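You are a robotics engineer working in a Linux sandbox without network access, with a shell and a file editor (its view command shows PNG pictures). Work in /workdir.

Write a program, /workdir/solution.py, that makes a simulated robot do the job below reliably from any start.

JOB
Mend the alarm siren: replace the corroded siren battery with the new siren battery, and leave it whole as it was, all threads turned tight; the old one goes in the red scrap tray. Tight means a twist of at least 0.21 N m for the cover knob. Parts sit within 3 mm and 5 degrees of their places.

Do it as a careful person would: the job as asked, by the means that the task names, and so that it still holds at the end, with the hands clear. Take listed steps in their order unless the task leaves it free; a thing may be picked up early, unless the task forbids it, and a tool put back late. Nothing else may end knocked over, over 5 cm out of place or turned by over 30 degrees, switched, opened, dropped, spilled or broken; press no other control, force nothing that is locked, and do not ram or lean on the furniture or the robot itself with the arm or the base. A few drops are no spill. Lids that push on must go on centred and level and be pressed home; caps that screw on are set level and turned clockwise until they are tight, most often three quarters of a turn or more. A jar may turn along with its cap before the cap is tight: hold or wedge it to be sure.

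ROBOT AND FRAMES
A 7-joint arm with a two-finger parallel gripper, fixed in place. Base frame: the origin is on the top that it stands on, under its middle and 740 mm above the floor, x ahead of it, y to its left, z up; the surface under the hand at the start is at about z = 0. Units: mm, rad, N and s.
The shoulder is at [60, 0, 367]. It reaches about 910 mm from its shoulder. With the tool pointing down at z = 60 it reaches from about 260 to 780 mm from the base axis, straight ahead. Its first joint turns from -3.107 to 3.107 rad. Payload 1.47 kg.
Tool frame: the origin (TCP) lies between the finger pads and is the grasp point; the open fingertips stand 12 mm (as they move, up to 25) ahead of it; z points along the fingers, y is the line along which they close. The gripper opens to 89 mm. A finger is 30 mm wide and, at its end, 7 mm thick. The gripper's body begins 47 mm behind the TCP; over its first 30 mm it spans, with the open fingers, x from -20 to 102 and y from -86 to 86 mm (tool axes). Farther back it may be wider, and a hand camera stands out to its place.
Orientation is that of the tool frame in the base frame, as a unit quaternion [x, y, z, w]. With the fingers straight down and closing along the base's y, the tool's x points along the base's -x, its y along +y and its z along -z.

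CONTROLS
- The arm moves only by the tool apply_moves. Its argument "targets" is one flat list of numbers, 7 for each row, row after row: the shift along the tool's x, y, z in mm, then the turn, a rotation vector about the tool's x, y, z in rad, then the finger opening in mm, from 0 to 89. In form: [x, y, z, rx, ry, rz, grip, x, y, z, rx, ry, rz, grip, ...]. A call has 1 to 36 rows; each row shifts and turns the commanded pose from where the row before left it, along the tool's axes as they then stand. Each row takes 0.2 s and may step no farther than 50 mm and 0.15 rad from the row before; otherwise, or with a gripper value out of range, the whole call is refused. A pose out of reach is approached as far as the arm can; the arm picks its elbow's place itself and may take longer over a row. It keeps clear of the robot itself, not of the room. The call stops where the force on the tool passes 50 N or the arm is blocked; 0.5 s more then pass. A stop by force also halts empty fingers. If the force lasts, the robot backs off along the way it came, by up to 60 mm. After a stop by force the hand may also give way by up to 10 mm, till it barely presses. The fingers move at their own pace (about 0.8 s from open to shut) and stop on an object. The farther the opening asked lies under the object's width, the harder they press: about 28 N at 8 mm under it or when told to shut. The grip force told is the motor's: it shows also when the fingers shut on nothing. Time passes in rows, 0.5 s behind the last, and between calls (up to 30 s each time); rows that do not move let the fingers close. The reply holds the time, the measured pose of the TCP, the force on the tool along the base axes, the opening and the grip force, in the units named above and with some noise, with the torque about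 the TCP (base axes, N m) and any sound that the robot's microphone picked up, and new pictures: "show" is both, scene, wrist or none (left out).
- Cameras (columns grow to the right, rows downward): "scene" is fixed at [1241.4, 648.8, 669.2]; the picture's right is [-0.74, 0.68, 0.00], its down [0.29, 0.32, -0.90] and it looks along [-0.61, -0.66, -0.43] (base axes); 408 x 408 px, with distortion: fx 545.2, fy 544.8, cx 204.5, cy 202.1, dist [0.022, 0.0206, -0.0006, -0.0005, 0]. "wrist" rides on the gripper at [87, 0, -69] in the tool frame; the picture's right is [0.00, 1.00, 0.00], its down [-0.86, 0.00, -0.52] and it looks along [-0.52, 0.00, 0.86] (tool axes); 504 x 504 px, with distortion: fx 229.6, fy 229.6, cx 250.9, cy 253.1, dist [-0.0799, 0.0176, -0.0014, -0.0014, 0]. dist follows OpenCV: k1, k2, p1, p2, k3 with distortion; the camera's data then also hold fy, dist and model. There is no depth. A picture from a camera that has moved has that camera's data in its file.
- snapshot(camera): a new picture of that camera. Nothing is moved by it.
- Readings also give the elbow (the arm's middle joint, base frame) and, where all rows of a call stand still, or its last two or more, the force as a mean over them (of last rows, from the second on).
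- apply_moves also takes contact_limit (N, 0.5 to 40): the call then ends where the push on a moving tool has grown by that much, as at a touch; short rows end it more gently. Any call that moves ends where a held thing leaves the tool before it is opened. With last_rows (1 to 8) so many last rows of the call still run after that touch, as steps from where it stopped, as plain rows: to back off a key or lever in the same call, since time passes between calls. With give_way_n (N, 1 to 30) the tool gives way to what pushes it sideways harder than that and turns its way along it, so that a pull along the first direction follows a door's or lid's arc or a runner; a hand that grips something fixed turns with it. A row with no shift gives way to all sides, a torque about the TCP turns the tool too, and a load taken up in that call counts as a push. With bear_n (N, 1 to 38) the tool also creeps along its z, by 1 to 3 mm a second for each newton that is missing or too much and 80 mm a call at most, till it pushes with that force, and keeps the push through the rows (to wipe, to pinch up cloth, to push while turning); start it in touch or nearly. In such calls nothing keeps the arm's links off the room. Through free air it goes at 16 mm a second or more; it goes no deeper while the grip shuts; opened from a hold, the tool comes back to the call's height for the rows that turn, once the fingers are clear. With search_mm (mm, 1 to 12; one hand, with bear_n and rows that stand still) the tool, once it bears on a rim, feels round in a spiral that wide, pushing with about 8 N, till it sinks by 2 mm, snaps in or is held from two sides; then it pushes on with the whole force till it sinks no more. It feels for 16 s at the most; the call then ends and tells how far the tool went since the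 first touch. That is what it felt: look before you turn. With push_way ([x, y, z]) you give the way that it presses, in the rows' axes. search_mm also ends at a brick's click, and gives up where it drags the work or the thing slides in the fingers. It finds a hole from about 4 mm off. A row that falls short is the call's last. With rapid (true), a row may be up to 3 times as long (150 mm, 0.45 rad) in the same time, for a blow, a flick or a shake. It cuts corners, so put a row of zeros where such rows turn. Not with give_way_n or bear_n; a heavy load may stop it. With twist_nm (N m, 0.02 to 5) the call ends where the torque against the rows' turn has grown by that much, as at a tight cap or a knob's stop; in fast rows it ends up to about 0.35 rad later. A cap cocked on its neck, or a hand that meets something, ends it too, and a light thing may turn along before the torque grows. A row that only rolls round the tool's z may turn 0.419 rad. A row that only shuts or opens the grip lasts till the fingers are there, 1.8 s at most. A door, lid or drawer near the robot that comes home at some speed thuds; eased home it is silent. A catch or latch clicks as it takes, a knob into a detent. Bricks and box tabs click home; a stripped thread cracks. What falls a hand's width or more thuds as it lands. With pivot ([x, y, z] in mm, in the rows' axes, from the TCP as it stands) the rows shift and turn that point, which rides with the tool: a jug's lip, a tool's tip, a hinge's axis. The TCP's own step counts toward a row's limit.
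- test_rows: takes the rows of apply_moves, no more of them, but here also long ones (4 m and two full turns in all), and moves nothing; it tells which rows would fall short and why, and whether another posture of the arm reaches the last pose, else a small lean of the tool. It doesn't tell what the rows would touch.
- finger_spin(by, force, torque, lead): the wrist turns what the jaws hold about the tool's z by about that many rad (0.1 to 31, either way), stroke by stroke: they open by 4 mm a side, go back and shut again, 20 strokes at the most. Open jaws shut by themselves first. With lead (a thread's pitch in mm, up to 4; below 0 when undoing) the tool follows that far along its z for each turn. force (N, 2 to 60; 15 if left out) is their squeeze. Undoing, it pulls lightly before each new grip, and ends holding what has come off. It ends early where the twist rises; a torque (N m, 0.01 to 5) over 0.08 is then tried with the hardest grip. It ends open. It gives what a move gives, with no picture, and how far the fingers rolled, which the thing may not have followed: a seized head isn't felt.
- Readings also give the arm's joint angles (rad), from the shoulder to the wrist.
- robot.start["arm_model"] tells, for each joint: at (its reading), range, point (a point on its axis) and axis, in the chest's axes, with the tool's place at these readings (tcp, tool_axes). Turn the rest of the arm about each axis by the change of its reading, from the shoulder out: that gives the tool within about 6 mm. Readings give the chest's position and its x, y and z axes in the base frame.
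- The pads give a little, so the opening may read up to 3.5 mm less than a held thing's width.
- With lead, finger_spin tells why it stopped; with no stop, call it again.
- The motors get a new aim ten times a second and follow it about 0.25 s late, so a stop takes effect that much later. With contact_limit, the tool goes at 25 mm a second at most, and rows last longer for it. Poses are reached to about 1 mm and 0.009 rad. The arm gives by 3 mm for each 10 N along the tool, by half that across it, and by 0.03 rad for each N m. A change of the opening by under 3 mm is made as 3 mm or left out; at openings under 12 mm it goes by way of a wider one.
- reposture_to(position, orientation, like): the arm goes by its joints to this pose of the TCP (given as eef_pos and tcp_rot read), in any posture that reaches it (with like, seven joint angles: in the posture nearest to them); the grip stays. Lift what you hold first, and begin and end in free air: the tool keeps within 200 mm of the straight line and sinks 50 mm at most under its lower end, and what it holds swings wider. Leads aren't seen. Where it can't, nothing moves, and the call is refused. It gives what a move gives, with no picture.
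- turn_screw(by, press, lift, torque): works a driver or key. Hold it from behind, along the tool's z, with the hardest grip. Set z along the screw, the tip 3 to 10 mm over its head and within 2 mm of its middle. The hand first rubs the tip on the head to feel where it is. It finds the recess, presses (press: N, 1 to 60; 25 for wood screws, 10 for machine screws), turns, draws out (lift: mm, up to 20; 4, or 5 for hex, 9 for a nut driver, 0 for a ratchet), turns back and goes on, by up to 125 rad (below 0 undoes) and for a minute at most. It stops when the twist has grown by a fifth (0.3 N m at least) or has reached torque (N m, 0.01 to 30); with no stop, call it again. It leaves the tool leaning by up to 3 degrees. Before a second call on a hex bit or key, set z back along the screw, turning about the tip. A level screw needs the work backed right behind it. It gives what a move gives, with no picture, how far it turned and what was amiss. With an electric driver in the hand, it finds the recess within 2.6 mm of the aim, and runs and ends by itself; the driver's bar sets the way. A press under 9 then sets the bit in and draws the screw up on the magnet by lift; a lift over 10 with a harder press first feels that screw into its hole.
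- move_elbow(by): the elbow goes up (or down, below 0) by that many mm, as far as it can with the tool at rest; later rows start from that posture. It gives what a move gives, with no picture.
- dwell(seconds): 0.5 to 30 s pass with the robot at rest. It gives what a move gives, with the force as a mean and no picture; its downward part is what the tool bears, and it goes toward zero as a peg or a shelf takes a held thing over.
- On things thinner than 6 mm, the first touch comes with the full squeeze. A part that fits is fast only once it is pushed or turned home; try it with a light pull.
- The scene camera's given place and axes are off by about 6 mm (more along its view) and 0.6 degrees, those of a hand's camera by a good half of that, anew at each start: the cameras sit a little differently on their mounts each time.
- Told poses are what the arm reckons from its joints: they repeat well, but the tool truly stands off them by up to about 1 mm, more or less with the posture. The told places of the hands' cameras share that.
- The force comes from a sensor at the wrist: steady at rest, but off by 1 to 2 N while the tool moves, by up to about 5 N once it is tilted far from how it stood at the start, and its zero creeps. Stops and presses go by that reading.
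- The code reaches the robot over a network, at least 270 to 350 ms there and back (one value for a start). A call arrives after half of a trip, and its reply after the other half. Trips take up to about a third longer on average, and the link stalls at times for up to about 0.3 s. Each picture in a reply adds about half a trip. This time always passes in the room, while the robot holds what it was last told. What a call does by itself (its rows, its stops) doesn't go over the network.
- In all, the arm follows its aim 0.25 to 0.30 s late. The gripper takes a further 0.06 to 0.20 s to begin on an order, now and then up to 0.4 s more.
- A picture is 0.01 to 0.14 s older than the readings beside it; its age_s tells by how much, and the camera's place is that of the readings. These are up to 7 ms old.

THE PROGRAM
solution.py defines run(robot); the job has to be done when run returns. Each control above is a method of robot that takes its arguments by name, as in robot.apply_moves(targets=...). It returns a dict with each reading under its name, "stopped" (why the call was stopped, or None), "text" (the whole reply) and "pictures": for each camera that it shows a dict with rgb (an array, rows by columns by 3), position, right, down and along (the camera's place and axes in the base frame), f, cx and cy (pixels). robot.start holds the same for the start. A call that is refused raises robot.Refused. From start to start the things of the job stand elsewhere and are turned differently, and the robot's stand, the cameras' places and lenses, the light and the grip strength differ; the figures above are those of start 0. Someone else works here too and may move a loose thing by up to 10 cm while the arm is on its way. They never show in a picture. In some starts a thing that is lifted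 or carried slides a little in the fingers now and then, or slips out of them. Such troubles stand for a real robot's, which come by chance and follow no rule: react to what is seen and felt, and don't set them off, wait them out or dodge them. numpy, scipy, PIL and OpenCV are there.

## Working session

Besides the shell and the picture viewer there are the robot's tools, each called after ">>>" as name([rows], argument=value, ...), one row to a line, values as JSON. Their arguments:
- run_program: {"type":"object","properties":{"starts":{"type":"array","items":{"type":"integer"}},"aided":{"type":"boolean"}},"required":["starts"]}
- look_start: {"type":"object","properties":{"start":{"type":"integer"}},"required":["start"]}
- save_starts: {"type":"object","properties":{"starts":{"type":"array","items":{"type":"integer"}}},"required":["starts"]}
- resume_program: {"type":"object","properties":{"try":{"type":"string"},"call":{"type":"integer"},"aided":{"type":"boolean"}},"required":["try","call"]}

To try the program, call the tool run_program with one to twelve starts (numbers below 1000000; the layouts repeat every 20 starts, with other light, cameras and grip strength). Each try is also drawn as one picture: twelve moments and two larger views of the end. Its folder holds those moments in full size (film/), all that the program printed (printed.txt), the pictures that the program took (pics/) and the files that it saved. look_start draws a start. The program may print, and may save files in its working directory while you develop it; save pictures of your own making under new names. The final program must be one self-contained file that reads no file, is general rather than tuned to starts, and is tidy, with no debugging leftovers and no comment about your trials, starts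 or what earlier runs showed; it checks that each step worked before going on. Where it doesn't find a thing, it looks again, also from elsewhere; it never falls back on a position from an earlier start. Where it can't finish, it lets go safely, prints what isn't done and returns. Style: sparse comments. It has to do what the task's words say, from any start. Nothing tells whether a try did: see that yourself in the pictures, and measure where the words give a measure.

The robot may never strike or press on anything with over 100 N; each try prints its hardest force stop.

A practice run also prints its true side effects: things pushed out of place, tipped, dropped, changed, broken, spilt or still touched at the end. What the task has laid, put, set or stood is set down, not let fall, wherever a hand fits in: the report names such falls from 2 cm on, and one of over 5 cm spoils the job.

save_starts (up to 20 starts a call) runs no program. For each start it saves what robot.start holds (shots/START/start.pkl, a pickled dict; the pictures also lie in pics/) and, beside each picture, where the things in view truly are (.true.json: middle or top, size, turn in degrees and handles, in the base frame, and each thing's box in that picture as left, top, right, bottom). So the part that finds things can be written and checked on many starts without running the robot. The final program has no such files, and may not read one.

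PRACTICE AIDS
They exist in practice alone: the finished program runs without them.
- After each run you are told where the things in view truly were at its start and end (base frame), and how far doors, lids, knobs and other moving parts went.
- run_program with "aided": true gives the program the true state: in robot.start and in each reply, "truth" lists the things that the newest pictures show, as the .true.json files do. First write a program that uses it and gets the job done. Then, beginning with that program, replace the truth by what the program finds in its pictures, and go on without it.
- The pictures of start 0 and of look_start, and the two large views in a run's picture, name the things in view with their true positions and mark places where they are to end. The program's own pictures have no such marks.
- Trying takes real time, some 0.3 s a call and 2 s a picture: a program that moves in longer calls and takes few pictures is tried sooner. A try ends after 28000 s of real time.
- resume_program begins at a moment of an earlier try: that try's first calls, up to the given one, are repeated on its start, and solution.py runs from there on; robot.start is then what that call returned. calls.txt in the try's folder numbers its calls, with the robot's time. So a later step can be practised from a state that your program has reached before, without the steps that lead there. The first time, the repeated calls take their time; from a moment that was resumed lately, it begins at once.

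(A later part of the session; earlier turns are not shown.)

```bash
cd /workdir/dev; cat p6_arm.py p7_hand.py
```

```text
class Arm:
    """Turns poses into rows and keeps track of the commanded pose, which rows count from."""

    def __init__(self, robot):
        self.robot = robot
        start = robot.start
        self.shoulder = np.add(start["chest position"], start["arm_model"]["point"][1])
        self.read(start)
        self.aim = self.tool.copy()
        self.grip = OPEN

    def read(self, reply):
        self.reply = reply
        self.tool = pose(reply["eef_pos"], Rotation.from_quat(reply["tcp_rot"]).as_rotvec())
        self.force = np.array(reply.get("mean force", reply["force"]))
        self.width = reply["gripper_width"]
        self.stopped = reply["stopped"] or ""

    def bearing(self, at):
        return math.atan2(at[1] - self.shoulder[1], at[0] - self.shoulder[0])

    def radius(self, at):
        return np.linalg.norm(at[..., :2] - self.shoulder[:2], axis=-1)

    def wrist_turn(self, at, yaw):
        """The wrist's turn from the middle of its range, which ends short of half a turn."""
        return wrap(yaw - self.bearing(at))

    def nearest_easy(self, at):
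        """The nearest point that is neither close to the base nor at full stretch."""
        radius = self.radius(at)
        return self.shoulder + (at - self.shoulder) * np.clip(radius, 280, 660) / radius

    def lean_for(self, at):
        """The least outward lean that brings a point within reach."""
        for lean in np.arange(0, 0.9, 0.02):
            s, c = math.sin(lean), math.cos(lean)
            out = self.radius(at) - WRIST[0] * s - WRIST[1] * c
            up = at[2] + WRIST[0] * c - WRIST[1] * s - self.shoulder[2]
            if math.hypot(out, up) < WRIST_REACH:
                break
        b = self.bearing(at)
        return lean * np.array([math.sin(b), -math.cos(b), 0])

    def leant(self, T):
        """A pose, leant about its TCP as far as the arm's reach asks."""
        return pose(T[:3, 3], self.lean_for(T[:3, 3])) @ pose(turn=rotvec(T))

    def over(self, at, z, yaw):
        return self.leant(hang((at[0], at[1], z), yaw))

    def path(self, goal, step):
        a, b = self.aim[:3, 3], goal[:3, 3]
        (yaw_a, lean_a), (yaw_b, lean_b) = yaw_and_lean(self.aim), yaw_and_lean(goal)
        turn = wrap(yaw_b - yaw_a)
        joint = self.reply["joint angles"][6]
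        ends = wrap(self.wrist_turn(a, yaw_a) + joint) - joint + turn - wrap(self.bearing(b) - self.bearing(a))
        if abs(ends) > math.pi and abs(turn) > 0.1:
            turn -= math.copysign(2 * math.pi, ends)
        count = max(1, math.ceil(np.linalg.norm(b - a) / step),
                    math.ceil((abs(turn) + np.linalg.norm(lean_b - lean_a)) / 0.14))
        return [hang(a + f * (b - a), yaw_a + f * turn, lean_a + f * (lean_b - lean_a))
                for f in np.arange(1, count + 1) / count]

    def send(self, poses, **options):
        rows = []
        for T in poses:
            change = inv(self.aim) @ T
            rows += [*change[:3, 3], *rotvec(change), self.grip]
            self.aim = T
        self.read(self.robot.apply_moves(targets=[float(v) for v in rows], **options))

    def move(self, goal, grip=None, step=45.0, **options):
        """Goes straight to a pose. False if something stopped the tool on the way."""
        if grip is not None:
            self.grip = grip
        origin = self.aim[:3, 3]
        poses = self.path(goal, step)
        for first in range(0, len(poses), 36):
            self.send(poses[first:first + 36], **options)
            if self.stopped:
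                break
        if self.stopped:
            way = goal[:3, 3] - origin
            way = way / max(np.linalg.norm(way), 1e-6)
            self.aim = pose(origin + way * ((self.tool[:3, 3] - origin) @ way), rotvec(goal))
        miss = inv(self.aim) @ self.tool
        far = np.linalg.norm(miss[:3, 3]) > 2 or np.linalg.norm(rotvec(miss)) > 0.02
        if far or "now the measured" in self.stopped:
            self.aim = self.tool.copy()
        elif not self.stopped:
            self.aim = self.aim @ pose(0.35 * miss[:3, 3], 0.35 * rotvec(miss))
        return not self.stopped

    def reach(self, goal, within=0.5, **options):
        """Moves, then corrects what the joints' play left over."""
        clear = self.move(goal, **options)
        for _ in range(3):
            miss = self.tool[:3, 3] - goal[:3, 3]
            if not clear or self.stopped or np.linalg.norm(miss[:2]) < within:
                break
            self.send([pose(-0.9 * miss) @ self.aim])
            self.aim = pose(self.tool[:3, 3], rotvec(self.aim))
        return not self.stopped

    def mind_elbow(self):
        """Raises the elbow if it has drifted sideways, where the first joint runs out."""
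        bearing = self.bearing(self.tool[:3, 3])
        if abs(np.subtract(self.reply["elbow"], self.shoulder) @ (-math.sin(bearing), math.cos(bearing), 0)) > 90:
            self.read(self.robot.move_elbow(by=400))

    def to_height(self, z, **options):
        return self.move(at_height(self.aim, z), **options)

    def fingers(self, opening):
        self.grip = opening
        self.send([self.aim])

    def picture(self):
        self.send([self.aim], show="wrist")
        return self.reply["pictures"]["wrist"]

    def feel_in(self):
        """Bears down and feels round for the opening."""
        self.send([self.aim] * 4, bear_n=6, search_mm=3)
        self.aim = self.tool.copy()

    def spin(self, **options):
        self.read(self.robot.finger_spin(**options))
        self.aim = self.tool.copy()
        self.grip = 0.0 if self.reply["finger_force"] > 5 else self.width


class Worker:
    """Finds, takes, carries and sets down things, and keeps track of where they are."""

    def __init__(self, robot):
        self.arm = Arm(robot)
        self.camera = Camera(robot.start["pictures"]["wrist"], self.arm.tool)
        self.siren = self.bench = None
        self.place = {}
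        self.faint = set()
        self.held = self.hold = None
        self.span = 0.0
        self.headroom = 20.0

    def lying(self, thing):
        """The model of a thing in the posture that it has now."""
        return next((other for other in self.place if other.upright is thing.upright), None)

    def shapes(self, without=None):
        return [carry(self.siren, shape) for shape in BASE_SHAPES] + [
            carry(T, part.corners) for thing, T in self.place.items()
            if thing not in (without, self.held) for part in thing.parts]

    def view(self):
        picture = self.arm.picture()
        return View(picture, self.camera, self.arm.tool, self.arm.width)

    def view_past_load(self):
        view = self.view()
        for part in self.held.parts if self.held else []:
            for x in (-4, 4):
                view.paint(view.clear, carry(self.arm.tool @ pose((x, 0, 2)) @ self.hold, part.corners * 1.08), 0)
        return view

    def go(self, goal, **options):
        clear = self.arm.move(goal, step=25 if self.held else 45, **options)
        self.check_grip()
        if not clear:
            self.headroom += 10
            raise Hitch("the hand met something on its way")

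    def safe_level(self, poses, opening):
        """The height at which the hand and its load clear all that stands under these poses."""
        points = hand_points(opening)
        if self.held:
            points = np.vstack([points, carry(self.hold, self.held.underside)])
        heights = self.bench.heights(self.shapes(), 16)
        return self.headroom + max(T[2, 3] + self.bench.depth(heights, carry(T, points)) for T in poses)

    def travel(self, goal, grip=None):
        """Goes up, across and down to a pose."""
        arm = self.arm
        level = self.safe_level([arm.aim] + arm.path(goal, 10), max(arm.width, grip or 0)) if self.bench else 0
        if level > arm.aim[2, 3] + 3:
            self.go(at_height(arm.aim, level), contact_limit=12)
        self.go(at_height(goal, max(level, goal[2, 3])), grip=grip)
        arm.mind_elbow()
        if level > goal[2, 3] + 1:
            self.go(goal, contact_limit=6)

    def look_around(self, centres, height):
        """Four views, with the wrist a quarter turn farther for each."""
        arm = self.arm
        turns = np.radians([135, 45, -45, -135])
        if arm.reply["joint angles"][6] > 0:
            turns = turns[::-1]
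        views = []
        for k, turn in enumerate(turns):
            at = centres[k % len(centres)]
            goal = arm.over(at, height, arm.bearing(at) + turn)
            if self.bench:
                goal = arm.over(at, max(height, self.safe_level([goal], OPEN)), arm.bearing(at) + turn)
            self.travel(goal, None if self.held else OPEN)
            views.append(self.view_past_load())
        return views

    def on_bench(self, at):
        return self.bench.at(self.bench.others, at) < 30

    def follow(self, thing, view):
        """Renews a thing's place from a view that shows it about where it was."""
        T = refine([view], self.place[thing], thing.parts, SLIDING if thing.round else RESTING, (8, 5, 3, 2))
        if match([view], T, thing.parts) > SURE and view.fill(T, thing.parts[0]) > 0.3:
            self.place[thing] = T
            return True
        return thing in self.faint and view.fill(self.place[thing], thing.parts[0]) > 0.12

    def find(self, thing):
        """Looks around where a thing was, then all over the bench, and closely at what it comes upon."""
        was = self.place.pop(self.lying(thing), None)
        near = 105 + thing.radius
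        stations = [] if was is None else [(was[:3, 3], was[2, 3] + near)]
        stations += [(carry(self.siren, (x, y, 0)), 290) for x, y in ((0, 0), (-200, -150), (0, -220), (200, -100))]
        for centre, height in stations:
            found = identify(self.look_around([self.arm.nearest_easy(centre)], height), thing, self.on_bench)
            if found and (height == 290 or apart(found[1], was) > 50):
                at = found[1][:3, 3]
                views = self.look_around([self.arm.nearest_easy(at)], at[2] + near)
                found = identify(views, thing, lambda other: np.linalg.norm(other - at) < near / 2)
            if found:
                self.place[found[0]] = found[1]
                return
        raise Trouble(f"the {thing.name} is nowhere to be seen")

    def search(self, thing):
        """Finds a thing anew. If it has not moved at all, less is asked of single views from now on."""
        expected = self.place[thing]
        self.find(thing.upright)
        if thing not in self.place:
            raise Hitch(f"the {thing.name} has tipped over")
        if apart(expected, self.place[thing]) < 4:
            self.faint.add(thing)

    def see(self, thing, view):
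        """Brings a thing's place up to date, and tells whether it was still about there."""
        if self.follow(thing, view):
            self.place[thing] = facing([view], thing, self.place[thing])
            return True
        T, score = locate([view], thing, allowed=self.on_bench)
        if score > 0.8 and marked([view], thing, T) > 0.2:
            self.place[thing] = T
        else:
            self.search(thing)
        return False

    def unmoved(self, thing):
        """Whether a thing is still where it was, seen from so close that much of it is hidden."""
        view, expected = self.view(), self.place[thing]
        if self.follow(thing, view) and apart(expected, self.place[thing]) < 3:
            return True
        self.place[thing] = expected
        return view.fill(expected, thing.parts[0]) > 0.7

    def awkward(self, tool, span, heights):
        """What speaks against a pose of the hand: things in its way, and the wrist's limit."""
        turn = abs(self.arm.wrist_turn(tool[:3, 3], yaw_and_lean(tool)[0]))
        depth = self.bench.depth(heights, carry(tool, hand_points(span + PLAY)))
        return max(depth + 5, 0) + 2 * turn + 150 * max(turn - 2.7, 0)

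    def choose_grip(self, thing, grips, goals):
        """The grip that suits both where the thing is and where it goes."""
        heights = self.bench.heights(self.shapes(without=thing), 8)
        return min(grips, key=lambda grip: sum(
            min(self.awkward(self.arm.leant(T @ grip), thing.span(grip), heights) for T in places)
            for places in ([self.place[thing]], goals)))

    def straddle(self, thing, goals, grips=None):
        """Brings the open fingers around a thing, and follows it if it is moved meanwhile."""
        arm, misses = self.arm, 0
        for _ in range(TRIES):
            grip = self.choose_grip(thing, grips or thing.grips, goals)
            self.span = thing.span(grip)

            def tool(back=0):
                return arm.leant(self.place[thing] @ grip) @ pose((0, 0, -back))

            self.travel(arm.leant(at_height(self.place[thing] @ grip, 165)), self.span + PLAY)
            facing_before = self.place[thing][:3, 0]
            if not self.see(thing, self.view()) or self.place[thing][:3, 0] @ facing_before < 0:
                continue
            self.go(tool(42), contact_limit=6)
            if not self.see(thing, self.view()):
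                continue
            arm.reach(tool(30), within=0.7)
            touched = not arm.move(tool(), step=6, contact_limit=5)
            short = (inv(arm.tool) @ tool())[2, 3]
            if not (touched and short > 3) and self.unmoved(thing):
                return
            self.go(arm.aim @ pose((0, 0, -50)))
            misses += 1
            if misses % 2:
                self.see(thing, self.view())
            else:
                self.search(thing)
        raise Hitch(f"the fingers did not get around the {thing.name}")

    def take(self, thing, goals, grips=None):
        if self.held is thing:
            return
        self.straddle(thing, goals, grips)
        self.arm.fingers(0)
        if abs(self.arm.width - self.span) > 4.5:
            self.release()
            self.search(thing)
            raise Hitch(f"the fingers missed the {thing.name}")
        self.grasped(thing, self.place[thing])

    def grasped(self, thing, T):
        """Notes how a thing sits in the hand, now that the fingers have squared it up."""
        hold = inv(self.arm.tool) @ T
        across = max([*hold[:3, :3].T, *-hold[:3, :3].T], key=lambda axis: axis[1])
        hold = pose(turn=Rotation.align_vectors([(0, 1, 0)], [across])[0].as_rotvec()) @ hold
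        hold[1, 3] = 0
        self.held, self.hold = thing, hold

    def check_grip(self):
        thing = self.held
        if thing and (self.arm.width < self.span - 8 or "left the tool" in self.arm.stopped):
            self.held = None
            self.place[thing] = at_height(self.arm.tool @ self.hold, 0)
            self.arm.to_height(max(self.arm.tool[2, 3], 200))
            self.search(thing)
            raise Hitch(f"the {thing.name} slipped out of the fingers")

    def check_hold(self):
        """Measures how far the held thing has slid or swung in the fingers."""
        views, parts = [self.view()], self.held.in_hand
        self.check_grip()
        tool = self.arm.tool

        def best(guesses, slack):
            fits = [refine(views, tool @ guess, parts, slack, about=tool) for guess in guesses]
            return max(((inv(tool) @ T, match(views, T, parts)) for T in fits), key=lambda fit: round(fit[1], 1))

        hold, score = best([pose((0, 0, slide)) @ self.hold for slide in (0, 4, 9)], IN_HAND)
        swung, swung_score = best([pose(turn=(0, a, 0)) @ hold for a in (0, -0.1, 0.1)], IN_HAND + (2, 0, 0, 0, 0.1, 0))
        if swung_score > score + 0.15:
            hold, score = swung, swung_score
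        if score > LIKELY:
            self.hold = pose((0, -hold[1, 3], 0)) @ hold

    def placing(self, goal):
        """The tool's pose that sets the held thing on a goal, leaning only where the reach asks it."""
        tool = self.arm.leant(goal @ inv(self.hold))
        T = tool @ self.hold
        return pose((*(goal[:2, 3] - T[:2, 3]), goal[2, 3] - carry(T, self.held.corners)[:, 2].min())) @ tool

    def gap(self, goal):
        return carry(self.arm.tool @ self.hold, self.held.corners)[:, 2].min() - goal[2, 3]

    def hover(self, goals):
        """Carries the held thing to just above the handiest of the goals."""
        heights = self.bench.heights(self.shapes(), 8)
        goal = min(goals, key=lambda T: self.awkward(self.placing(T), self.span, heights)
                   + 3 * np.linalg.norm(rotvec(inv(self.arm.aim) @ self.placing(T))))
        self.travel(raised(self.placing(goal), 50))
        self.check_hold()
        return goal

    def lower(self, goal, fitted=False):
        """Lowers the held thing till it stands on its goal; a fitted one is felt into its seat."""
        arm = self.arm
        self.go(raised(self.placing(goal), 24), contact_limit=6)
        arm.reach(raised(self.placing(goal), 22))
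        self.check_hold()
        tool = self.placing(goal)
        if apart(tool, arm.tool) > 0.8:
            arm.reach(raised(tool, 20))
        touched = not arm.to_height(tool[2, 3] - 8, step=2, contact_limit=4)
        self.check_grip()
        if touched and self.gap(goal) > 2.5:
            self.check_hold()
            if fitted and self.gap(goal) > 2.5:
                arm.feel_in()
                self.check_grip()
        if not touched or self.gap(goal) > (3 if fitted else 7) or apart(arm.tool @ self.hold, goal) > (4 if fitted else 10):
            self.go(raised(arm.aim, 30))
            raise Hitch(f"the {self.held.name} did not come down on its place")
        self.place[self.held] = goal

    def release(self):
        self.held = None
        self.arm.fingers(self.span + PLAY)
        self.go(self.arm.aim @ pose((0, 0, -45)))

    def set_down(self, goal, fitted=False):
        thing = self.held
        self.lower(goal, fitted)
        self.release()
        self.see(thing, self.view())

    def free_spot(self, thing, elbow_room, shapes):
        """A bare place on the table near the siren, within easy reach."""
        bench = self.bench
        room = bench.distance(bench.heights(shapes) == 0) - thing.radius
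        radius = self.arm.radius(bench.points)
        worth = (4 * np.minimum(room, elbow_room) - np.linalg.norm(bench.points - self.siren[:3, 3], axis=-1)
                 + np.minimum(bench.distance(bench.others == 0), 170)
                 - 4 * np.maximum(340 - radius, 0) - 4 * np.maximum(radius - 620, 0))
        worth[(room < 8) | (radius < 280) | (radius > 700)] = -np.inf
        if not np.isfinite(worth.max()):
            raise Trouble(f"there is no room to put the {thing.name} down")
        return flat(*bench.points.reshape(-1, 3)[worth.argmax()], yaw_of(self.siren))

    def tipping_spot(self, lying):
        """A bare place with room for the hand and the wrist to lean low over the table."""
        bench, grip = self.bench, lying.tipping_grip
        heights = bench.heights(self.shapes(without=lying), 16)
        hand = np.vstack([hand_points(lying.span(grip) + PLAY), WRIST_UNDERSIDE])
        points = np.vstack([carry(grip, hand), carry(raised(TIPPED, 15) @ grip, hand),
                            lying.underside, 1.5 * lying.underside + TIPPED[:3, 3]])
        spots = bench.points[::4, ::4].reshape(-1, 3)
        radius = self.arm.radius(spots)
        spots = spots[(radius > 440) & (radius < 560) & (bench.at(heights, spots) == 0)]
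        if not len(spots):
            raise Trouble(f"there is no room to stand the {lying.name} up")
        return min((flat(*at, self.arm.bearing(at) + turn) for at in spots for turn in (0, -0.4, 0.4)),
                   key=lambda T: 30 * bench.depth(heights, carry(T, points)) + apart(T, self.place[lying]))

    def tip_up(self, lying):
        """Moves a toppled thing into the open, and there gives it a turn toward upright."""
        spot = self.tipping_spot(lying)
        askew = np.linalg.norm(rotvec(inv(spot) @ self.place[lying]))
        if self.held or apart(spot, self.place[lying]) > 25 or askew > 0.2:
            self.take(lying, [spot])
            self.lower(self.hover([spot]))
            self.release()
            self.search(lying)
        self.take(lying, [spot], [lying.tipping_grip])
        self.lower(self.hover([spot @ TIPPED]))
        self.release()
        self.find(lying.upright)

    def stand_up(self, thing):
        for _ in range(TRIES):
            if self.lying(thing) in (thing, None):
                return
            self.tip_up(self.lying(thing))
        raise Trouble(f"the {thing.name} could not be stood up")
```

```bash
cd /workdir/dev; cat p8_job.py p3_view.py p2_geo.py
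```

```text
def turned(T, count):
    return [T @ flat(0, 0, 0, yaw) for yaw in circle(count)]


class Job(Worker):
    def __init__(self, robot):
        super().__init__(robot)
        pictures = robot.start["pictures"]
        self.first_views = [View(pictures["wrist"], self.camera, self.arm.tool, self.arm.width),
                            View(pictures["scene"], Camera(pictures["scene"]))]
        self.holder = None

    def repeat(self, step):
        """Tries a step until it goes through."""
        for tries_left in reversed(range(TRIES)):
            try:
                for thing in (KNOB, NEW):
                    self.stand_up(thing)
                return step()
            except Hitch as hitch:
                if not tries_left:
                    raise
                print(f"Trying again: {hitch}.")

    def survey(self):
        """Finds the siren, the hand camera's true place, the loose things and the bare table."""
        arm = self.arm
        self.go(at_height(arm.aim, max(arm.aim[2, 3], 330)), grip=OPEN)
        here = arm.tool[:3, 3]
        T, score = max((locate([view], SIREN) for view in self.first_views), key=lambda fit: fit[1])
        elsewhere = [here] + [carry(flat(0, 0, 0, turn), here) for turn in (0.35, -0.35)]
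        for centre in elsewhere if score < 0.25 else [None]:
            if centre is not None:
                T, score = locate(self.look_around([centre], here[2]), SIREN)
            if score >= 0.2:
                break
        else:
            raise Trouble("the siren is nowhere to be seen")
        self.go(arm.over(T[:3, 3], arm.aim[2, 3], yaw_and_lean(arm.aim)[0]))
        views = self.look_around([T[:3, 3]], 290)
        self.camera.balance([view.raw for view in views])
        T = self.calibrate(views, locate(views, SIREN)[0])
        close = self.look_around([carry(T, (x, -10, 0)) for x in (60, -30)], 155)
        self.siren = self.calibrate(views + close, T)
        self.place = {COVER: self.siren @ COVER_SEAT, KNOB: self.siren @ KNOB_SEAT}
        for thing in (NEW, TRAY):
            T, score = locate(views, thing)
            if score > LIKELY:
                self.place[thing] = T
        self.bench = Bench(views + close, self.shapes())
        for thing in (NEW, TRAY):
            if thing not in self.place:
                self.find(thing)

    def calibrate(self, views, T):
        if T is not None:
            T = refine(views, T, SIREN.parts, RESTING, (8, 5, 3, 2, 2), camera=self.camera)
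        if T is None or match(views, T, SIREN.parts) < LIKELY:
            raise Trouble("the siren could not be made out")
        return T

    def fit(self, thing, goals):
        """Seats a thing in the siren, and checks that it sits there."""
        self.take(thing, goals)
        goal = self.hover(goals)
        self.set_down(goal, fitted=True)
        miss = inv(goal) @ self.place[thing]
        if np.linalg.norm(miss[:3, 3]) > 3 or (not thing.round and np.linalg.norm(rotvec(miss)) > 0.07):
            raise Hitch(f"the {thing.name} does not sit in its place")

    def park(self, thing):
        shapes = self.shapes(without=thing)
        if thing is KNOB:
            shapes.append(carry(self.free_spot(COVER, 35, shapes), COVER.corners))
        goals = turned(self.free_spot(thing, 75 if thing is KNOB else 35, shapes), 12 if thing is KNOB else 1)
        self.take(thing, goals)
        self.set_down(self.hover(goals))
        if self.place[thing][2, 3] > 2:
            raise Hitch(f"the {thing.name} does not stand on the table")

    def knob_height(self):
        """How high the knob stands above the cover on its stud, or None if it is not on the stud."""
        views = [self.view()]
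        on_stud = np.array([0.3, 0.3, 10, 0, 0, 0])
        fits = [refine(views, raised(self.siren @ KNOB_SEAT, z), KNOB.parts, on_stud) for z in (0, 6)]
        T = max(fits, key=lambda fit: match(views, fit, KNOB.parts))
        if match(views, T, KNOB.parts) < SURE or apart(T, self.siren @ KNOB_SEAT) > 2.5:
            self.search(KNOB)
            return None
        self.place[KNOB] = T
        return T[2, 3] - KNOB_SEAT[2, 3]

    def grip_for_turning(self):
        seat = self.siren @ KNOB_SEAT
        self.straddle(KNOB, turned(seat, 12))
        self.arm.reach(hang((*seat[:2, 3], self.arm.tool[2, 3] + 1), yaw_of(self.arm.aim)))

    def unscrew(self):
        arm = self.arm
        self.grip_for_turning()
        for _ in range(5):
            arm.spin(by=-28, force=20, lead=-1.0)
            if arm.stopped:
                break
        if "come off" in arm.stopped and abs(arm.width - self.span) < 4:
            self.grasped(KNOB, arm.tool @ inv(KNOB.grips[0]))
            return
        self.release()
        height = self.knob_height()
        if height is not None and height < 7:
            raise Hitch("the knob is still on its thread")

    def inspect_holder(self):
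        """Looks at the old battery, and notes which way round it sits."""
        self.place[OLD] = self.siren @ HOLDER
        grip = self.choose_grip(OLD, OLD.grips, [self.place[OLD]])
        self.travel(at_height(self.place[OLD] @ grip, 130), OLD.span(grip) + PLAY)
        self.see(OLD, self.view())
        found = self.place[OLD]
        self.holder = min(turned(self.siren @ HOLDER, 2), key=lambda T: abs(wrap(yaw_of(T) - yaw_of(found))))
        if apart(found, self.holder) > 4:
            self.holder = flat(*found[:2, 3], HOLDER[2, 3], yaw_of(found))

    def tray_goals(self):
        at = self.place[TRAY][:3, 3]
        bearing = self.arm.bearing(at)
        nearer = np.clip(self.arm.radius(at) - 700, 0, 12)
        return turned(flat(*at[:2], TRAY_FLOOR, bearing) @ flat(-nearer, 0), 2 if nearer else 8)

    def in_tray(self):
        """Whether the old battery shows inside the tray. If not, it is searched for."""
        at = self.place[TRAY][:3, 3]
        self.travel(self.arm.over(at, 150, self.arm.bearing(at)), OPEN)
        view = self.view()
        if not self.see(TRAY, view):
            return self.in_tray()
        inside = np.zeros_like(view.clear)
        view.paint(inside, carry(self.place[TRAY], slab(54, 69, 30, 40, 9)), 1)
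        share = np.sum(inside & view.mask("olive")) / view.area(carry(self.place[TRAY], slab(29, 15, 44, 44)))
        if share > 0.35:
            return True
        self.find(OLD)
        return False

    def scrap(self):
        self.take(self.lying(OLD), self.tray_goals())
        for _ in range(TRIES):
            expected = self.place[TRAY]
            goal = self.hover(self.tray_goals())
            if self.see(TRAY, self.view_past_load()) and apart(expected, self.place[TRAY]) < 5:
                break
        self.lower(goal)
        self.release()
        if not self.in_tray():
            raise Hitch("the corroded battery is not in the tray")

    def screw_on(self):
        arm = self.arm
        if self.held or apart(self.place[KNOB], self.siren @ KNOB_SEAT) > 3:
            self.fit(KNOB, turned(self.siren @ KNOB_START, 12))
        self.grip_for_turning()
        lowest = (KNOB_SEAT @ KNOB.grips[0])[2, 3] + 2
        for _ in range(5):
            if arm.tool[2, 3] < lowest:
                arm.to_height(lowest + 1)
            arm.spin(by=31, force=20, lead=1.0, torque=SNUG)
            snug = "torque asked" in arm.stopped
            if snug and arm.reply["fingers rolled"] < 1:
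                for _ in range(2):
                    arm.spin(by=1.5, force=20, lead=1.0, torque=TIGHT)
                break
        self.release()
        height = self.knob_height()
        if snug and height is not None and height < 2:
            return
        if height is not None:
            self.unscrew()
            self.park(KNOB)
        raise Hitch("the knob did not screw down tight")

    def check_all(self):
        views = self.look_around([self.siren[:3, 3]], 220)
        if match(views, refine(views, self.siren, SIREN.parts, RESTING / 30), SIREN.parts) < LIKELY:
            raise Trouble("the siren does not look whole")
        if not self.in_tray():
            self.repeat(self.scrap)

    def let_go(self):
        """Sets down whatever is held, and takes the hand clear."""
        try:
            if self.held:
                self.park(self.held)
        except Trouble:
            if self.held:
                self.arm.to_height(20, step=4, contact_limit=4)
                self.arm.fingers(self.span + PLAY)
        self.arm.to_height(max(self.arm.tool[2, 3], 250))


def run(robot):
    job = Job(robot)
    steps = [("find the siren", job.survey),
             ("unscrew the knob", job.unscrew),
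             ("put the knob aside", lambda: job.park(KNOB)),
             ("put the cover aside", lambda: job.park(COVER)),
             ("find the corroded battery", job.inspect_holder),
             ("put the corroded battery in the tray", job.scrap),
             ("fit the new battery", lambda: job.fit(NEW, [job.holder])),
             ("fit the cover", lambda: job.fit(COVER, [job.siren @ COVER_SEAT])),
             ("screw the knob on tight", job.screw_on),
             ("check the result", job.check_all)]
    try:
        while steps:
            job.repeat(steps[0][1])
            steps.pop(0)
        print("The siren is mended, and the corroded battery is in the scrap tray.")
    except (Trouble, robot.Refused) as trouble:
        print(f"Stopped: {trouble}. Not done: {', '.join(name for name, _ in steps)}.")
    job.let_go()
def shades(rgb):
    """Redness over green, greenness over blue (both as logarithms) and brightness."""
    log = np.log(np.maximum(rgb, 0) + 4)
    return log[..., 0] - log[..., 1], log[..., 1] - log[..., 2], rgb.max(-1)


COLOURS = {
    "wood": lambda a, b, v: (a > 0.085) & (a < 0.29) & (b > 0.19) & (b < 0.62) & (v > 70),
    "white": lambda a, b, v: (a > -0.08) & (a < 0.11) & (b > -0.05) & (b < 0.21) & (v > 95),
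    "orange": lambda a, b, v: (a > 0.36) & (b > 0.42) & (b > 0.55 * a) & (v > 45),
    "red": lambda a, b, v: (a > 0.5) & (b < np.where(v < 80, 0.85, 0.45) * a) & (v > 30),
    "reddish": lambda a, b, v: (a > 0.36) & (v > 30),
    "green": lambda a, b, v: (a < -0.1) & (b > 0.1) & (v > 25),
    "olive": lambda a, b, v: (a > -0.08) & (a < 0.1) & (b > 0.13) & (b < 0.7) & (v > 45),
    "brass": lambda a, b, v: (a > 0) & (a < 0.75) & (b > 0.7) & (v > 45),
    "black": lambda a, b, v: v < 62,
    "steel": lambda a, b, v: (abs(a) < 0.11) & (b < 0.13) & (v > 80),
}


def is_colour(name, rgb):
    return COLOURS[name](*shades(rgb))


class Camera:
    """Brightness and colour balance of a camera, and how it really sits on its mount."""

    def __init__(self, picture, tool=None):
        axes = np.column_stack([picture["right"], picture["down"], picture["along"]])
        told = pose(picture["position"], Rotation.from_matrix(axes).as_rotvec())
        self.mount = told if tool is None else inv(tool) @ told
        self.gain = np.ones(3, np.float32)
        self.balance([picture["rgb"]])

    def balance(self, images):
        pixels = np.vstack([cv2.blur(rgb, (5, 5))[::4, ::4].reshape(-1, 3) for rgb in images]).astype(np.float32)
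        a, b, v = shades(pixels)
        wood = pixels[(a > 0.04) & (a < 0.34) & (b > 0.2) & (b < 0.52) & (v > 70)]
        if len(wood) > 200:
            self.gain = (WOOD_RGB / np.median(wood, 0)).astype(np.float32)


class View:
    def __init__(self, picture, camera, tool=None, width=None):
        self.camera, self.tool, self.width = camera, tool, width
        self.raw = picture["rgb"]
        self.focal = np.array([picture["f"], picture.get("fy", picture["f"])])
        self.centre = np.array([picture["cx"], picture["cy"]])
        self.dist = np.array(picture.get("dist", np.zeros(5)), float)
        self.masks = {}
        self.clear = self.unblocked()

    @cached_property
    def rgb(self):
        return cv2.GaussianBlur(self.raw.astype(np.float32), (0, 0), 0.6) * self.camera.gain

    @property
    def eye(self):
        return self.camera.mount if self.tool is None else self.tool @ self.camera.mount

    def plane(self, points):
        local = carry(inv(self.eye), points)
        return local[..., :2] / np.maximum(local[..., 2:], 1e-3)

    def project(self, points):
        xy = self.plane(points)
        xy = xy / np.maximum(1, np.linalg.norm(xy, axis=-1, keepdims=True) / 3)
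        x, y = xy[..., 0], xy[..., 1]
        k1, k2, p1, p2, k3 = self.dist
        r = x * x + y * y
        radial = 1 + r * (k1 + r * (k2 + r * k3))
        bent = np.stack([x * radial + 2 * p1 * x * y + p2 * (r + 2 * x * x),
                         y * radial + p1 * (r + 2 * y * y) + 2 * p2 * x * y], -1)
        return bent * self.focal + self.centre

    def ground(self, pixel, z):
        """Where a pixel's ray meets the level z, or None."""
        matrix = np.array([[self.focal[0], 0, self.centre[0]], [0, self.focal[1], self.centre[1]], [0, 0, 1]])
        xy = cv2.undistortPoints(np.array([[pixel]], float), matrix, self.dist)[0, 0]
        ray, origin = self.eye[:3, :3] @ [*xy, 1], self.eye[:3, 3]
        return origin + ray * (z - origin[2]) / ray[2] if ray[2] < -0.12 and origin[2] > z else None

    def paint(self, image, points, value):
        hull = cv2.convexHull(self.project(points).astype(np.float32))
        cv2.fillConvexPoly(image, np.round(hull * 16).astype(np.int32), value, shift=4)

    def unblocked(self):
        """The pixels that the hand itself does not hide."""
        clear = np.zeros(self.raw.shape[:2], np.uint8)
        clear[2:-2, 2:-2] = 1
        if self.tool is not None:
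            half, tip = self.width / 2, tip_reach(self.width)
            for side in (1, -1):
                pad = [(x, side * y, z) for x in (-16, 16) for y, z in
                       ((half - 1, tip + 1), (half + 9, tip + 1), (half + 16, tip - 22), (half + 20, tip - 62), (half - 1, tip - 62))]
                link = [(x, side * y, z) for x in (-18, 18) for y, z in
                        ((half + 2, tip - 38), (half + 26, tip - 34), (half + 52, -44), (90, -75), (8, -75))]
                self.paint(clear, carry(self.tool, pad), 0)
                self.paint(clear, carry(self.tool, link), 0)
            clear[int(self.project(carry(self.tool, BODY_EDGE))[1]):] = 0
        return clear

    def mask(self, colour):
        if colour not in self.masks:
            self.masks[colour] = is_colour(colour, self.rgb).astype(np.uint8) & self.clear
        return self.masks[colour]

    def at(self, image, pixels):
        size = np.array(image.shape[1::-1])
        index = np.clip(np.round(pixels), 0, size - 1).astype(int)
        return image[index[..., 1], index[..., 0]]

    def blobs(self, colour):
        """Middle and area of each patch of a colour."""
        mask = cv2.morphologyEx(self.mask(colour), cv2.MORPH_CLOSE, np.ones((3, 3), np.uint8))
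        _, _, stats, middles = cv2.connectedComponentsWithStats(mask)
        return [(m, s[cv2.CC_STAT_AREA]) for m, s in zip(middles[1:], stats[1:]) if s[cv2.CC_STAT_AREA] >= 8]

    def area(self, points):
        return cv2.contourArea(cv2.convexHull(self.project(points).astype(np.float32)))

    def outline(self, T, corners, spacing):
        """Points on a convex part's outline (in its own frame), their pixels and outward normals."""
        ring = cv2.convexHull(self.plane(carry(T, corners)).astype(np.float32), returnPoints=False)[:, 0]
        loop = corners[np.append(ring, ring[0])]
        pixels = self.project(carry(T, loop))
        run = np.append(0, np.cumsum(np.linalg.norm(np.diff(pixels, axis=0), axis=1)))
        marks = np.linspace(0, run[-1], int(np.clip(run[-1] / spacing, 12, 160)), endpoint=False)
        points, ahead, behind = (np.column_stack([np.interp((marks + shift) % run[-1], run, c) for c in loop.T])
                                 for shift in (0, 0.7, -0.7))
        here = self.project(carry(T, points))
        along = self.project(carry(T, ahead)) - self.project(carry(T, behind))
        normals = along[:, ::-1] * [1, -1] / np.maximum(np.linalg.norm(along, axis=1, keepdims=True), 1e-9)
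        return points, here, normals * np.sign(np.sum(normals * (here - here.mean(0))))

    def fill(self, T, part):
        """The share of a part's expected patch that has its colour, less that share just outside it."""
        _, pixels, normals = self.outline(T, part.corners, 6.0)
        middle, mask = pixels.mean(0), self.mask(part.colour)
        inside = np.vstack([middle + f * (pixels - middle) for f in (0.35, 0.65, 0.85)])
        outside = middle + 1.12 * (pixels - middle) + 1.5 * normals
        inner, outer = (self.at(mask, p).sum() / max(self.at(self.clear, p).sum(), len(p) / 3) for p in (inside, outside))
        return inner - outer

    def edges(self, T, part, span):
        """Looks across the expected outline for where the part's colour ends."""
        points, pixels, normals = self.outline(T, part.corners, 3.0)
        steps = np.arange(-span - 3, span + 3.01, 0.5)
        line = (pixels[:, None] + normals[:, None] * steps[:, None]).astype(np.float32)
        rgb = cv2.remap(self.rgb, line[..., 0], line[..., 1], cv2.INTER_LINEAR)
        clear = self.at(self.clear, line) > 0
        sharp = carry(T, points)[:, 2] >= carry(T, part.corners)[:, 2].min() + part.vague - 0.01
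        count = len(steps) - 12

        def shifted(array, by):
            return array[:, 6 + by:6 + by + count]

        inner = is_colour(part.colour, (shifted(rgb, -3) + shifted(rgb, -4) + shifted(rgb, -5)) / 3)
        outer = is_colour(part.colour, (shifted(rgb, 3) + shifted(rgb, 4) + shifted(rgb, 5)) / 3)
        seen = shifted(clear, -4) & shifted(clear, 3) & sharp[:, None]
        slope = np.linalg.norm(shifted(rgb, 1) - shifted(rgb, -1), axis=-1)
        peak = np.zeros_like(seen)
        peak[:, 1:-1] = (slope[:, 1:-1] >= slope[:, :-2]) & (slope[:, 1:-1] > slope[:, 2:])
        offsets = steps[6:-6]
        worth = (inner & ~outer & seen & peak) * np.sqrt(slope) / (1 + (offsets / (span + 1)) ** 2)
        rows = np.flatnonzero(worth.max(1) > 1.5)
        best = worth[rows].argmax(1)
        left, top, right = (slope[rows, best + k] for k in (-1, 0, 1))
        found = offsets[best] + 0.25 * (left - right) / np.minimum(left - 2 * top + right, -1e-6)
        visible = int(seen[:, count // 2].sum())
        return points[rows], pixels[rows] + normals[rows] * found[:, None], normals[rows], visible


class Trouble(Exception):
    """A step that could not be done."""


class Hitch(Trouble):
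    """An attempt that failed but can be repeated."""


def wrap(angle):
    return (angle + math.pi) % (2 * math.pi) - math.pi


def circle(count):
    return np.arange(count) * 2 * math.pi / count


def pose(at=(0, 0, 0), turn=(0, 0, 0)):
    T = np.eye(4)
    T[:3, :3] = cv2.Rodrigues(np.array(turn, float))[0]
    T[:3, 3] = at
    return T


def flat(x, y, z=0.0, yaw=0.0):
    return pose((x, y, z), (0, 0, yaw))


def hang(at, yaw, lean=(0, 0, 0)):
    """Tool pose with the fingers down and x along yaw, then leant by a level rotation vector."""
    return pose(at, lean) @ flat(0, 0, 0, yaw) @ FINGERS_DOWN


def yaw_and_lean(T):
    axis = np.cross([0, 0, -1.0], T[:3, 2])
    sine = np.linalg.norm(axis)
    lean = axis / max(sine, 1e-9) * math.atan2(sine, -T[2, 2])
    x = pose(turn=-lean)[:3, :3] @ T[:3, 0]
    return math.atan2(x[1], x[0]), lean


def yaw_of(T):
    return math.atan2(T[1, 0], T[0, 0])


def tilt_of(T):
    return math.acos(np.clip(T[2, 2], -1, 1))


def rotvec(T):
    return Rotation.from_matrix(T[:3, :3]).as_rotvec()


def carry(T, points):
    return np.asarray(points, float) @ T[:3, :3].T + T[:3, 3]


def inv(T):
    return np.linalg.inv(T)


def at_height(T, z):
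    T = T.copy()
    T[2, 3] = z
    return T


def raised(T, by):
    return at_height(T, T[2, 3] + by)


def apart(A, B):
    return float(np.linalg.norm(A[:2, 3] - B[:2, 3]))
```

```bash
cd /workdir/dev; cat t25.py; cat common.py | head -60; cat d_tail.py; cat t5.py
```

```text
from t22 import *
from t9 import overlay as _ov
import t9
def setup2(run):
    L=log(run); TT=truths(L); cam=Camera(L[0][2]['pictures']['wrist'],tool(L[0][2]))
    V={i:View(r['pictures']['wrist'],cam,tool(r),r['gripper_width']) for i,(tg,k,r) in enumerate(L) if 'wrist' in r.get('pictures',{})}
    sv=[V[i] for i in V if L[i][0].startswith('survey.look')][:8]
    cam.balance([v.raw for v in sv[:4]])
    S=locate(sv[:4],SIREN)[0]; S=refine(sv[:4],S,SIREN.parts,RESTING,(8,5,3,2,2),camera=cam); S=refine(sv,S,SIREN.parts,RESTING,(8,5,3,2,2),camera=cam)
    return L,TT,cam,V,S
def overlay(v,T,parts,zoom=4,span=2,size=90):
    c=v.project(carry(T,parts[0].corners).mean(0)); im=cv2.resize(v.rgb,None,fx=zoom,fy=zoom,interpolation=cv2.INTER_CUBIC)
    f=lambda u: tuple(np.round((u+.5)*zoom-.5).astype(int).tolist())
    for p in parts:
        for u in v.outline(T,p.corners,3)[1]: cv2.circle(im,f(u),1,(0,0,255),-1)
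        for u in v.edges(T,p,span)[1]: cv2.circle(im,f(u),1,(255,255,0),-1)
    x,y=np.clip(np.round((c-size/2)*zoom).astype(int),0,(504-size)*zoom)
    m=cv2.resize(v.mask(parts[0].colour)*255,None,fx=zoom,fy=zoom,interpolation=cv2.INTER_NEAREST)
    return im[y:y+size*zoom,x:x+size*zoom], np.dstack([m[y:y+size*zoom,x:x+size*zoom]]*3)
if __name__=='__main__':
    L,TT,cam,V,S=setup2('019_start7'); l=KNOB.postures[2]; T=flat(166,-427.5,0,math.radians(-76))
    o=[overlay(V[i],T,l.parts) for i in (57,83,85,87)]
    sheet([a for a,b in o]+[b for a,b in o],4)
    for i in (83,87):
        v=V[i]
        for p in ((8,0,15),(8,0,25),(8,8,8),(2.5,0,31)):
            c=v.at(v.rgb,v.project(carry(T,p))); print(i,p,c,np.array(shades(c)))
import pickle, sys, os, math, numpy as np, cv2
np.set_printoptions(precision=2, suppress=True, linewidth=220)
def load(*parts):
    g = {}
    exec(compile(''.join(open('/workdir/dev/' + p + '.py').read() for p in parts), 'parts', 'exec'), g)
    return g
def log(run): return pickle.load(open(f'/workdir/runs/{run}/log.pkl', 'rb'))
def truths(L):
    T = {}; out = []
    for tag, kw, r in L:
        T = dict(T)
        for t in r.get('truth', []): T[t['name']] = t
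        out.append(T)
    return out
def sheet(ims, cols, name='a', scale=1.0):
    ims = [np.clip(i, 0, 255).astype(np.uint8) for i in ims]
    h = max(i.shape[0] for i in ims); w = max(i.shape[1] for i in ims)
    M = np.zeros((h * ((len(ims) + cols - 1) // cols), w * cols, 3), np.uint8)
    for k, i in enumerate(ims): M[h * (k // cols):h * (k // cols) + i.shape[0], w * (k % cols):w * (k % cols) + i.shape[1]] = i
    if scale != 1: M = cv2.resize(M, None, fx=scale, fy=scale, interpolation=cv2.INTER_AREA if scale < 1 else cv2.INTER_CUBIC)
    cv2.imwrite(f'/workdir/pics/{name}.png', M[..., ::-1])


import pickle as _pk, sys as _sys, traceback as _tb
_LOG = open('trace.txt', 'w')
def _say(*a): print(*a, file=_LOG, flush=True)
def _fmt(T): return 'None' if T is None else '(%.1f %.1f %.1f y%.1f t%.1f)' % (*T[:3, 3], math.degrees(yaw_of(T)), math.degrees(tilt_of(T)))
PICS = 130
class Spy:
    def __init__(s, robot):
        s._r = robot; s.start = robot.start; s.Refused = robot.Refused; s.log = [('start', {}, robot.start)]
    def __getattr__(s, name):
        f = getattr(s._r, name)
        def call(**kw):
            fr = _sys._getframe(1); names = []
            while fr and fr.f_code.co_name != 'run':
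                if fr.f_code.co_name not in ('send', 'move', 'repeat', '<lambda>', 'picture', 'view', 'inner', '_run', 'pick', 'to_height'): names.append(fr.f_code.co_name)
                fr = fr.f_back
            tag = '.'.join(names[::-1])
            if sum('wrist' in e[2].get('pictures', {}) for e in s.log) > PICS: raise RuntimeError('budget')
            rep = f(**kw)
            if rep is s.log[-1][2]: return rep
            s.log.append((tag, dict(kw, call=name), rep))
            if 'eef_pos' in rep:
                R = Rotation.from_quat(rep['tcp_rot']).as_matrix()
                o = {k: v for k, v in kw.items() if k != 'targets' and v != 'none'}
                tr = ' '.join('%s%s/%d/%d' % (t['name'][:3], [int(v) for v in t['centre']], t['yaw'], t['tilt']) for t in rep.get('truth', []) if 'centre' in t and t['name'] != 'leaflet') if kw.get('show') else ''
                _say(len(s.log) - 1, tag, 't%.0f' % rep['time_s'], rep['eef_pos'], 'yaw%.1f' % math.degrees(math.atan2(R[1, 0], R[0, 0])), R[:2, 2].round(3).tolist(), 'F', rep['force'], 'Tz', rep['torque'][2], 'w', rep['gripper_width'], 'j7', rep['joint angles'][6], o or '', rep.get('fingers rolled', ''), (rep['stopped'] or '')[:110], '|', tr, *[l for l in rep['text'].split('\n') if l.startswith(('sound', 'heard'))])
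            return rep
        return call
def _wrap(cls, name, after):
    f = getattr(cls, name)
    def inner(self, *a, **k):
        r = f(self, *a, **k); after(self, r, *a, **k); return r
    setattr(cls, name, inner)
_last = [0]
_match = match
def match(*a):
    _last[0] = _match(*a); return _last[0]
_wrap(Worker, 'follow', lambda s, r, th, v: _say('   follow', th.name, r, 'm%.2f' % _last[0], 'f%.2f' % filled([v], s.place[th], th.parts[:1]), _fmt(s.place[th])))
def _found(s, r, th):
    l = s.lying(th); t = [t for t in s.arm.reply.get('truth', []) if t['name'].split()[0][:3] == th.name[:3]]
    for p in (_say, print): p('   FOUND', th.name, 'posture', th.postures.index(l), _fmt(s.place[l]), *[(x['centre'], x['yaw'], x['tilt']) for x in t if 'centre' in x])
_wrap(Worker, 'find', _found)
_wrap(Job, 'in_tray', lambda s, r: _say('   in tray', r))
_wrap(Worker, 'check_hold', lambda s, r: _say('   hold', s.held.name, s.hold[:3, 3].round(1), 'yaw%.1f' % math.degrees(yaw_of(s.hold)), s.hold[:2, 2].round(3), 'm%.2f' % _match([View(s.arm.reply['pictures']['wrist'], s.camera, s.arm.tool, s.arm.width)], s.arm.tool @ s.hold, s.held.in_hand), _fmt(s.arm.tool @ s.hold)))
_wrap(Worker, 'lower', lambda s, r, g, f=0: _say('   lowered', s.held.name, 'gap%.1f' % s.gap(g), 'off%.1f' % apart(s.arm.tool @ s.hold, g)))
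_wrap(Job, 'calibrate', lambda s, r, v, T: _say('   calibrate', _fmt(r), 'm%.2f' % _last[0], s.camera.mount[:3, 3].round(2)))
_wrap(Job, 'survey', lambda s, r: _say('   survey', {t.name: _fmt(T) for t, T in s.place.items()}))
_wrap(Job, 'knob_height', lambda s, r: (_say('   knob height', r), print('knob height', r)))
_wrap(Arm, 'feel_in', lambda s, r: print('feel_in', s.tool[:3, 3].round(1)))
_run = run
def run(robot):
    r = Spy(robot)
    try: _run(r)
    except Exception: _tb.print_exc(file=_sys.stdout)
    finally: _pk.dump(r.log, open('log.pkl', 'wb'))
from common import *
L = log(sys.argv[1]); 
idx=[i for i,(t,k,r) in enumerate(L) if 'wrist' in r.get('pictures',{})]
print([(i,L[i][0]) for i in idx])
sel=[int(a) for a in sys.argv[2:]]
ims=[]
for i in sel:
    im=L[i][2]['pictures']['wrist']['rgb'].copy(); cv2.putText(im,'%d %s'%(i,L[i][0]),(5,495),0,0.5,(255,255,0),1); ims.append(im)
if ims: sheet(ims,4,scale=0.75)
```

```bash
cd /workdir/dev; python3 t5.py 026_start115 5 7 9 12 2>&1 | tail -3; ls ../runs/026_start115 ../runs/026_start115/pics | head -40
```

```text
[(0, 'start'), (5, 'survey.look_around.view_past_load'), (7, 'survey.look_around.view_past_load'), (9, 'survey.look_around.view_past_load'), (12, 'survey.look_around.view_past_load'), (14, 'survey.look_around.view_past_load'), (16, 'survey.look_around.view_past_load'), (18, 'survey.look_around.view_past_load'), (20, 'survey.look_around.view_past_load'), (22, 'unscrew.grip_for_turning.straddle'), (24, 'unscrew.grip_for_turning.straddle'), (27, 'unscrew.grip_for_turning.straddle.unmoved'), (39, 'park.hover.check_hold'), (45, 'park.set_down.lower.check_hold'), (49, 'park.set_down'), (52, 'park.take.straddle'), (54, 'park.take.straddle'), (57, 'park.take.straddle.unmoved'), (62, 'park.hover.check_hold'),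 (66, 'park.set_down.lower.check_hold'), (70, 'park.set_down'), (72, 'inspect_holder'), (74, 'scrap.take.straddle'), (76, 'scrap.take.straddle'), (79, 'scrap.take.straddle.unmoved'), (84, 'scrap.hover.check_hold'), (85, 'scrap.view_past_load'), (88, 'scrap.lower.check_hold'), (93, 'scrap.in_tray')]
../runs/026_start115:
calls.txt
film
film.png
log.pkl
pics
printed.txt
solution.py
trace.txt

../runs/026_start115/pics:
000_scene.json
000_scene.png
000_wrist.json
000_wrist.png
006_wrist.json
006_wrist.png
009_wrist.json
009_wrist.png
011_wrist.json
011_wrist.png
016_wrist.json
016_wrist.png
018_wrist.json
018_wrist.png
021_wrist.json
021_wrist.png
024_wrist.json
024_wrist.png
026_wrist.json
026_wrist.png
030_wrist.json
030_wrist.png
032_wrist.json
032_wrist.png
036_wrist.json
036_wrist.png
052_wrist.json
052_wrist.png
059_wrist.json
```

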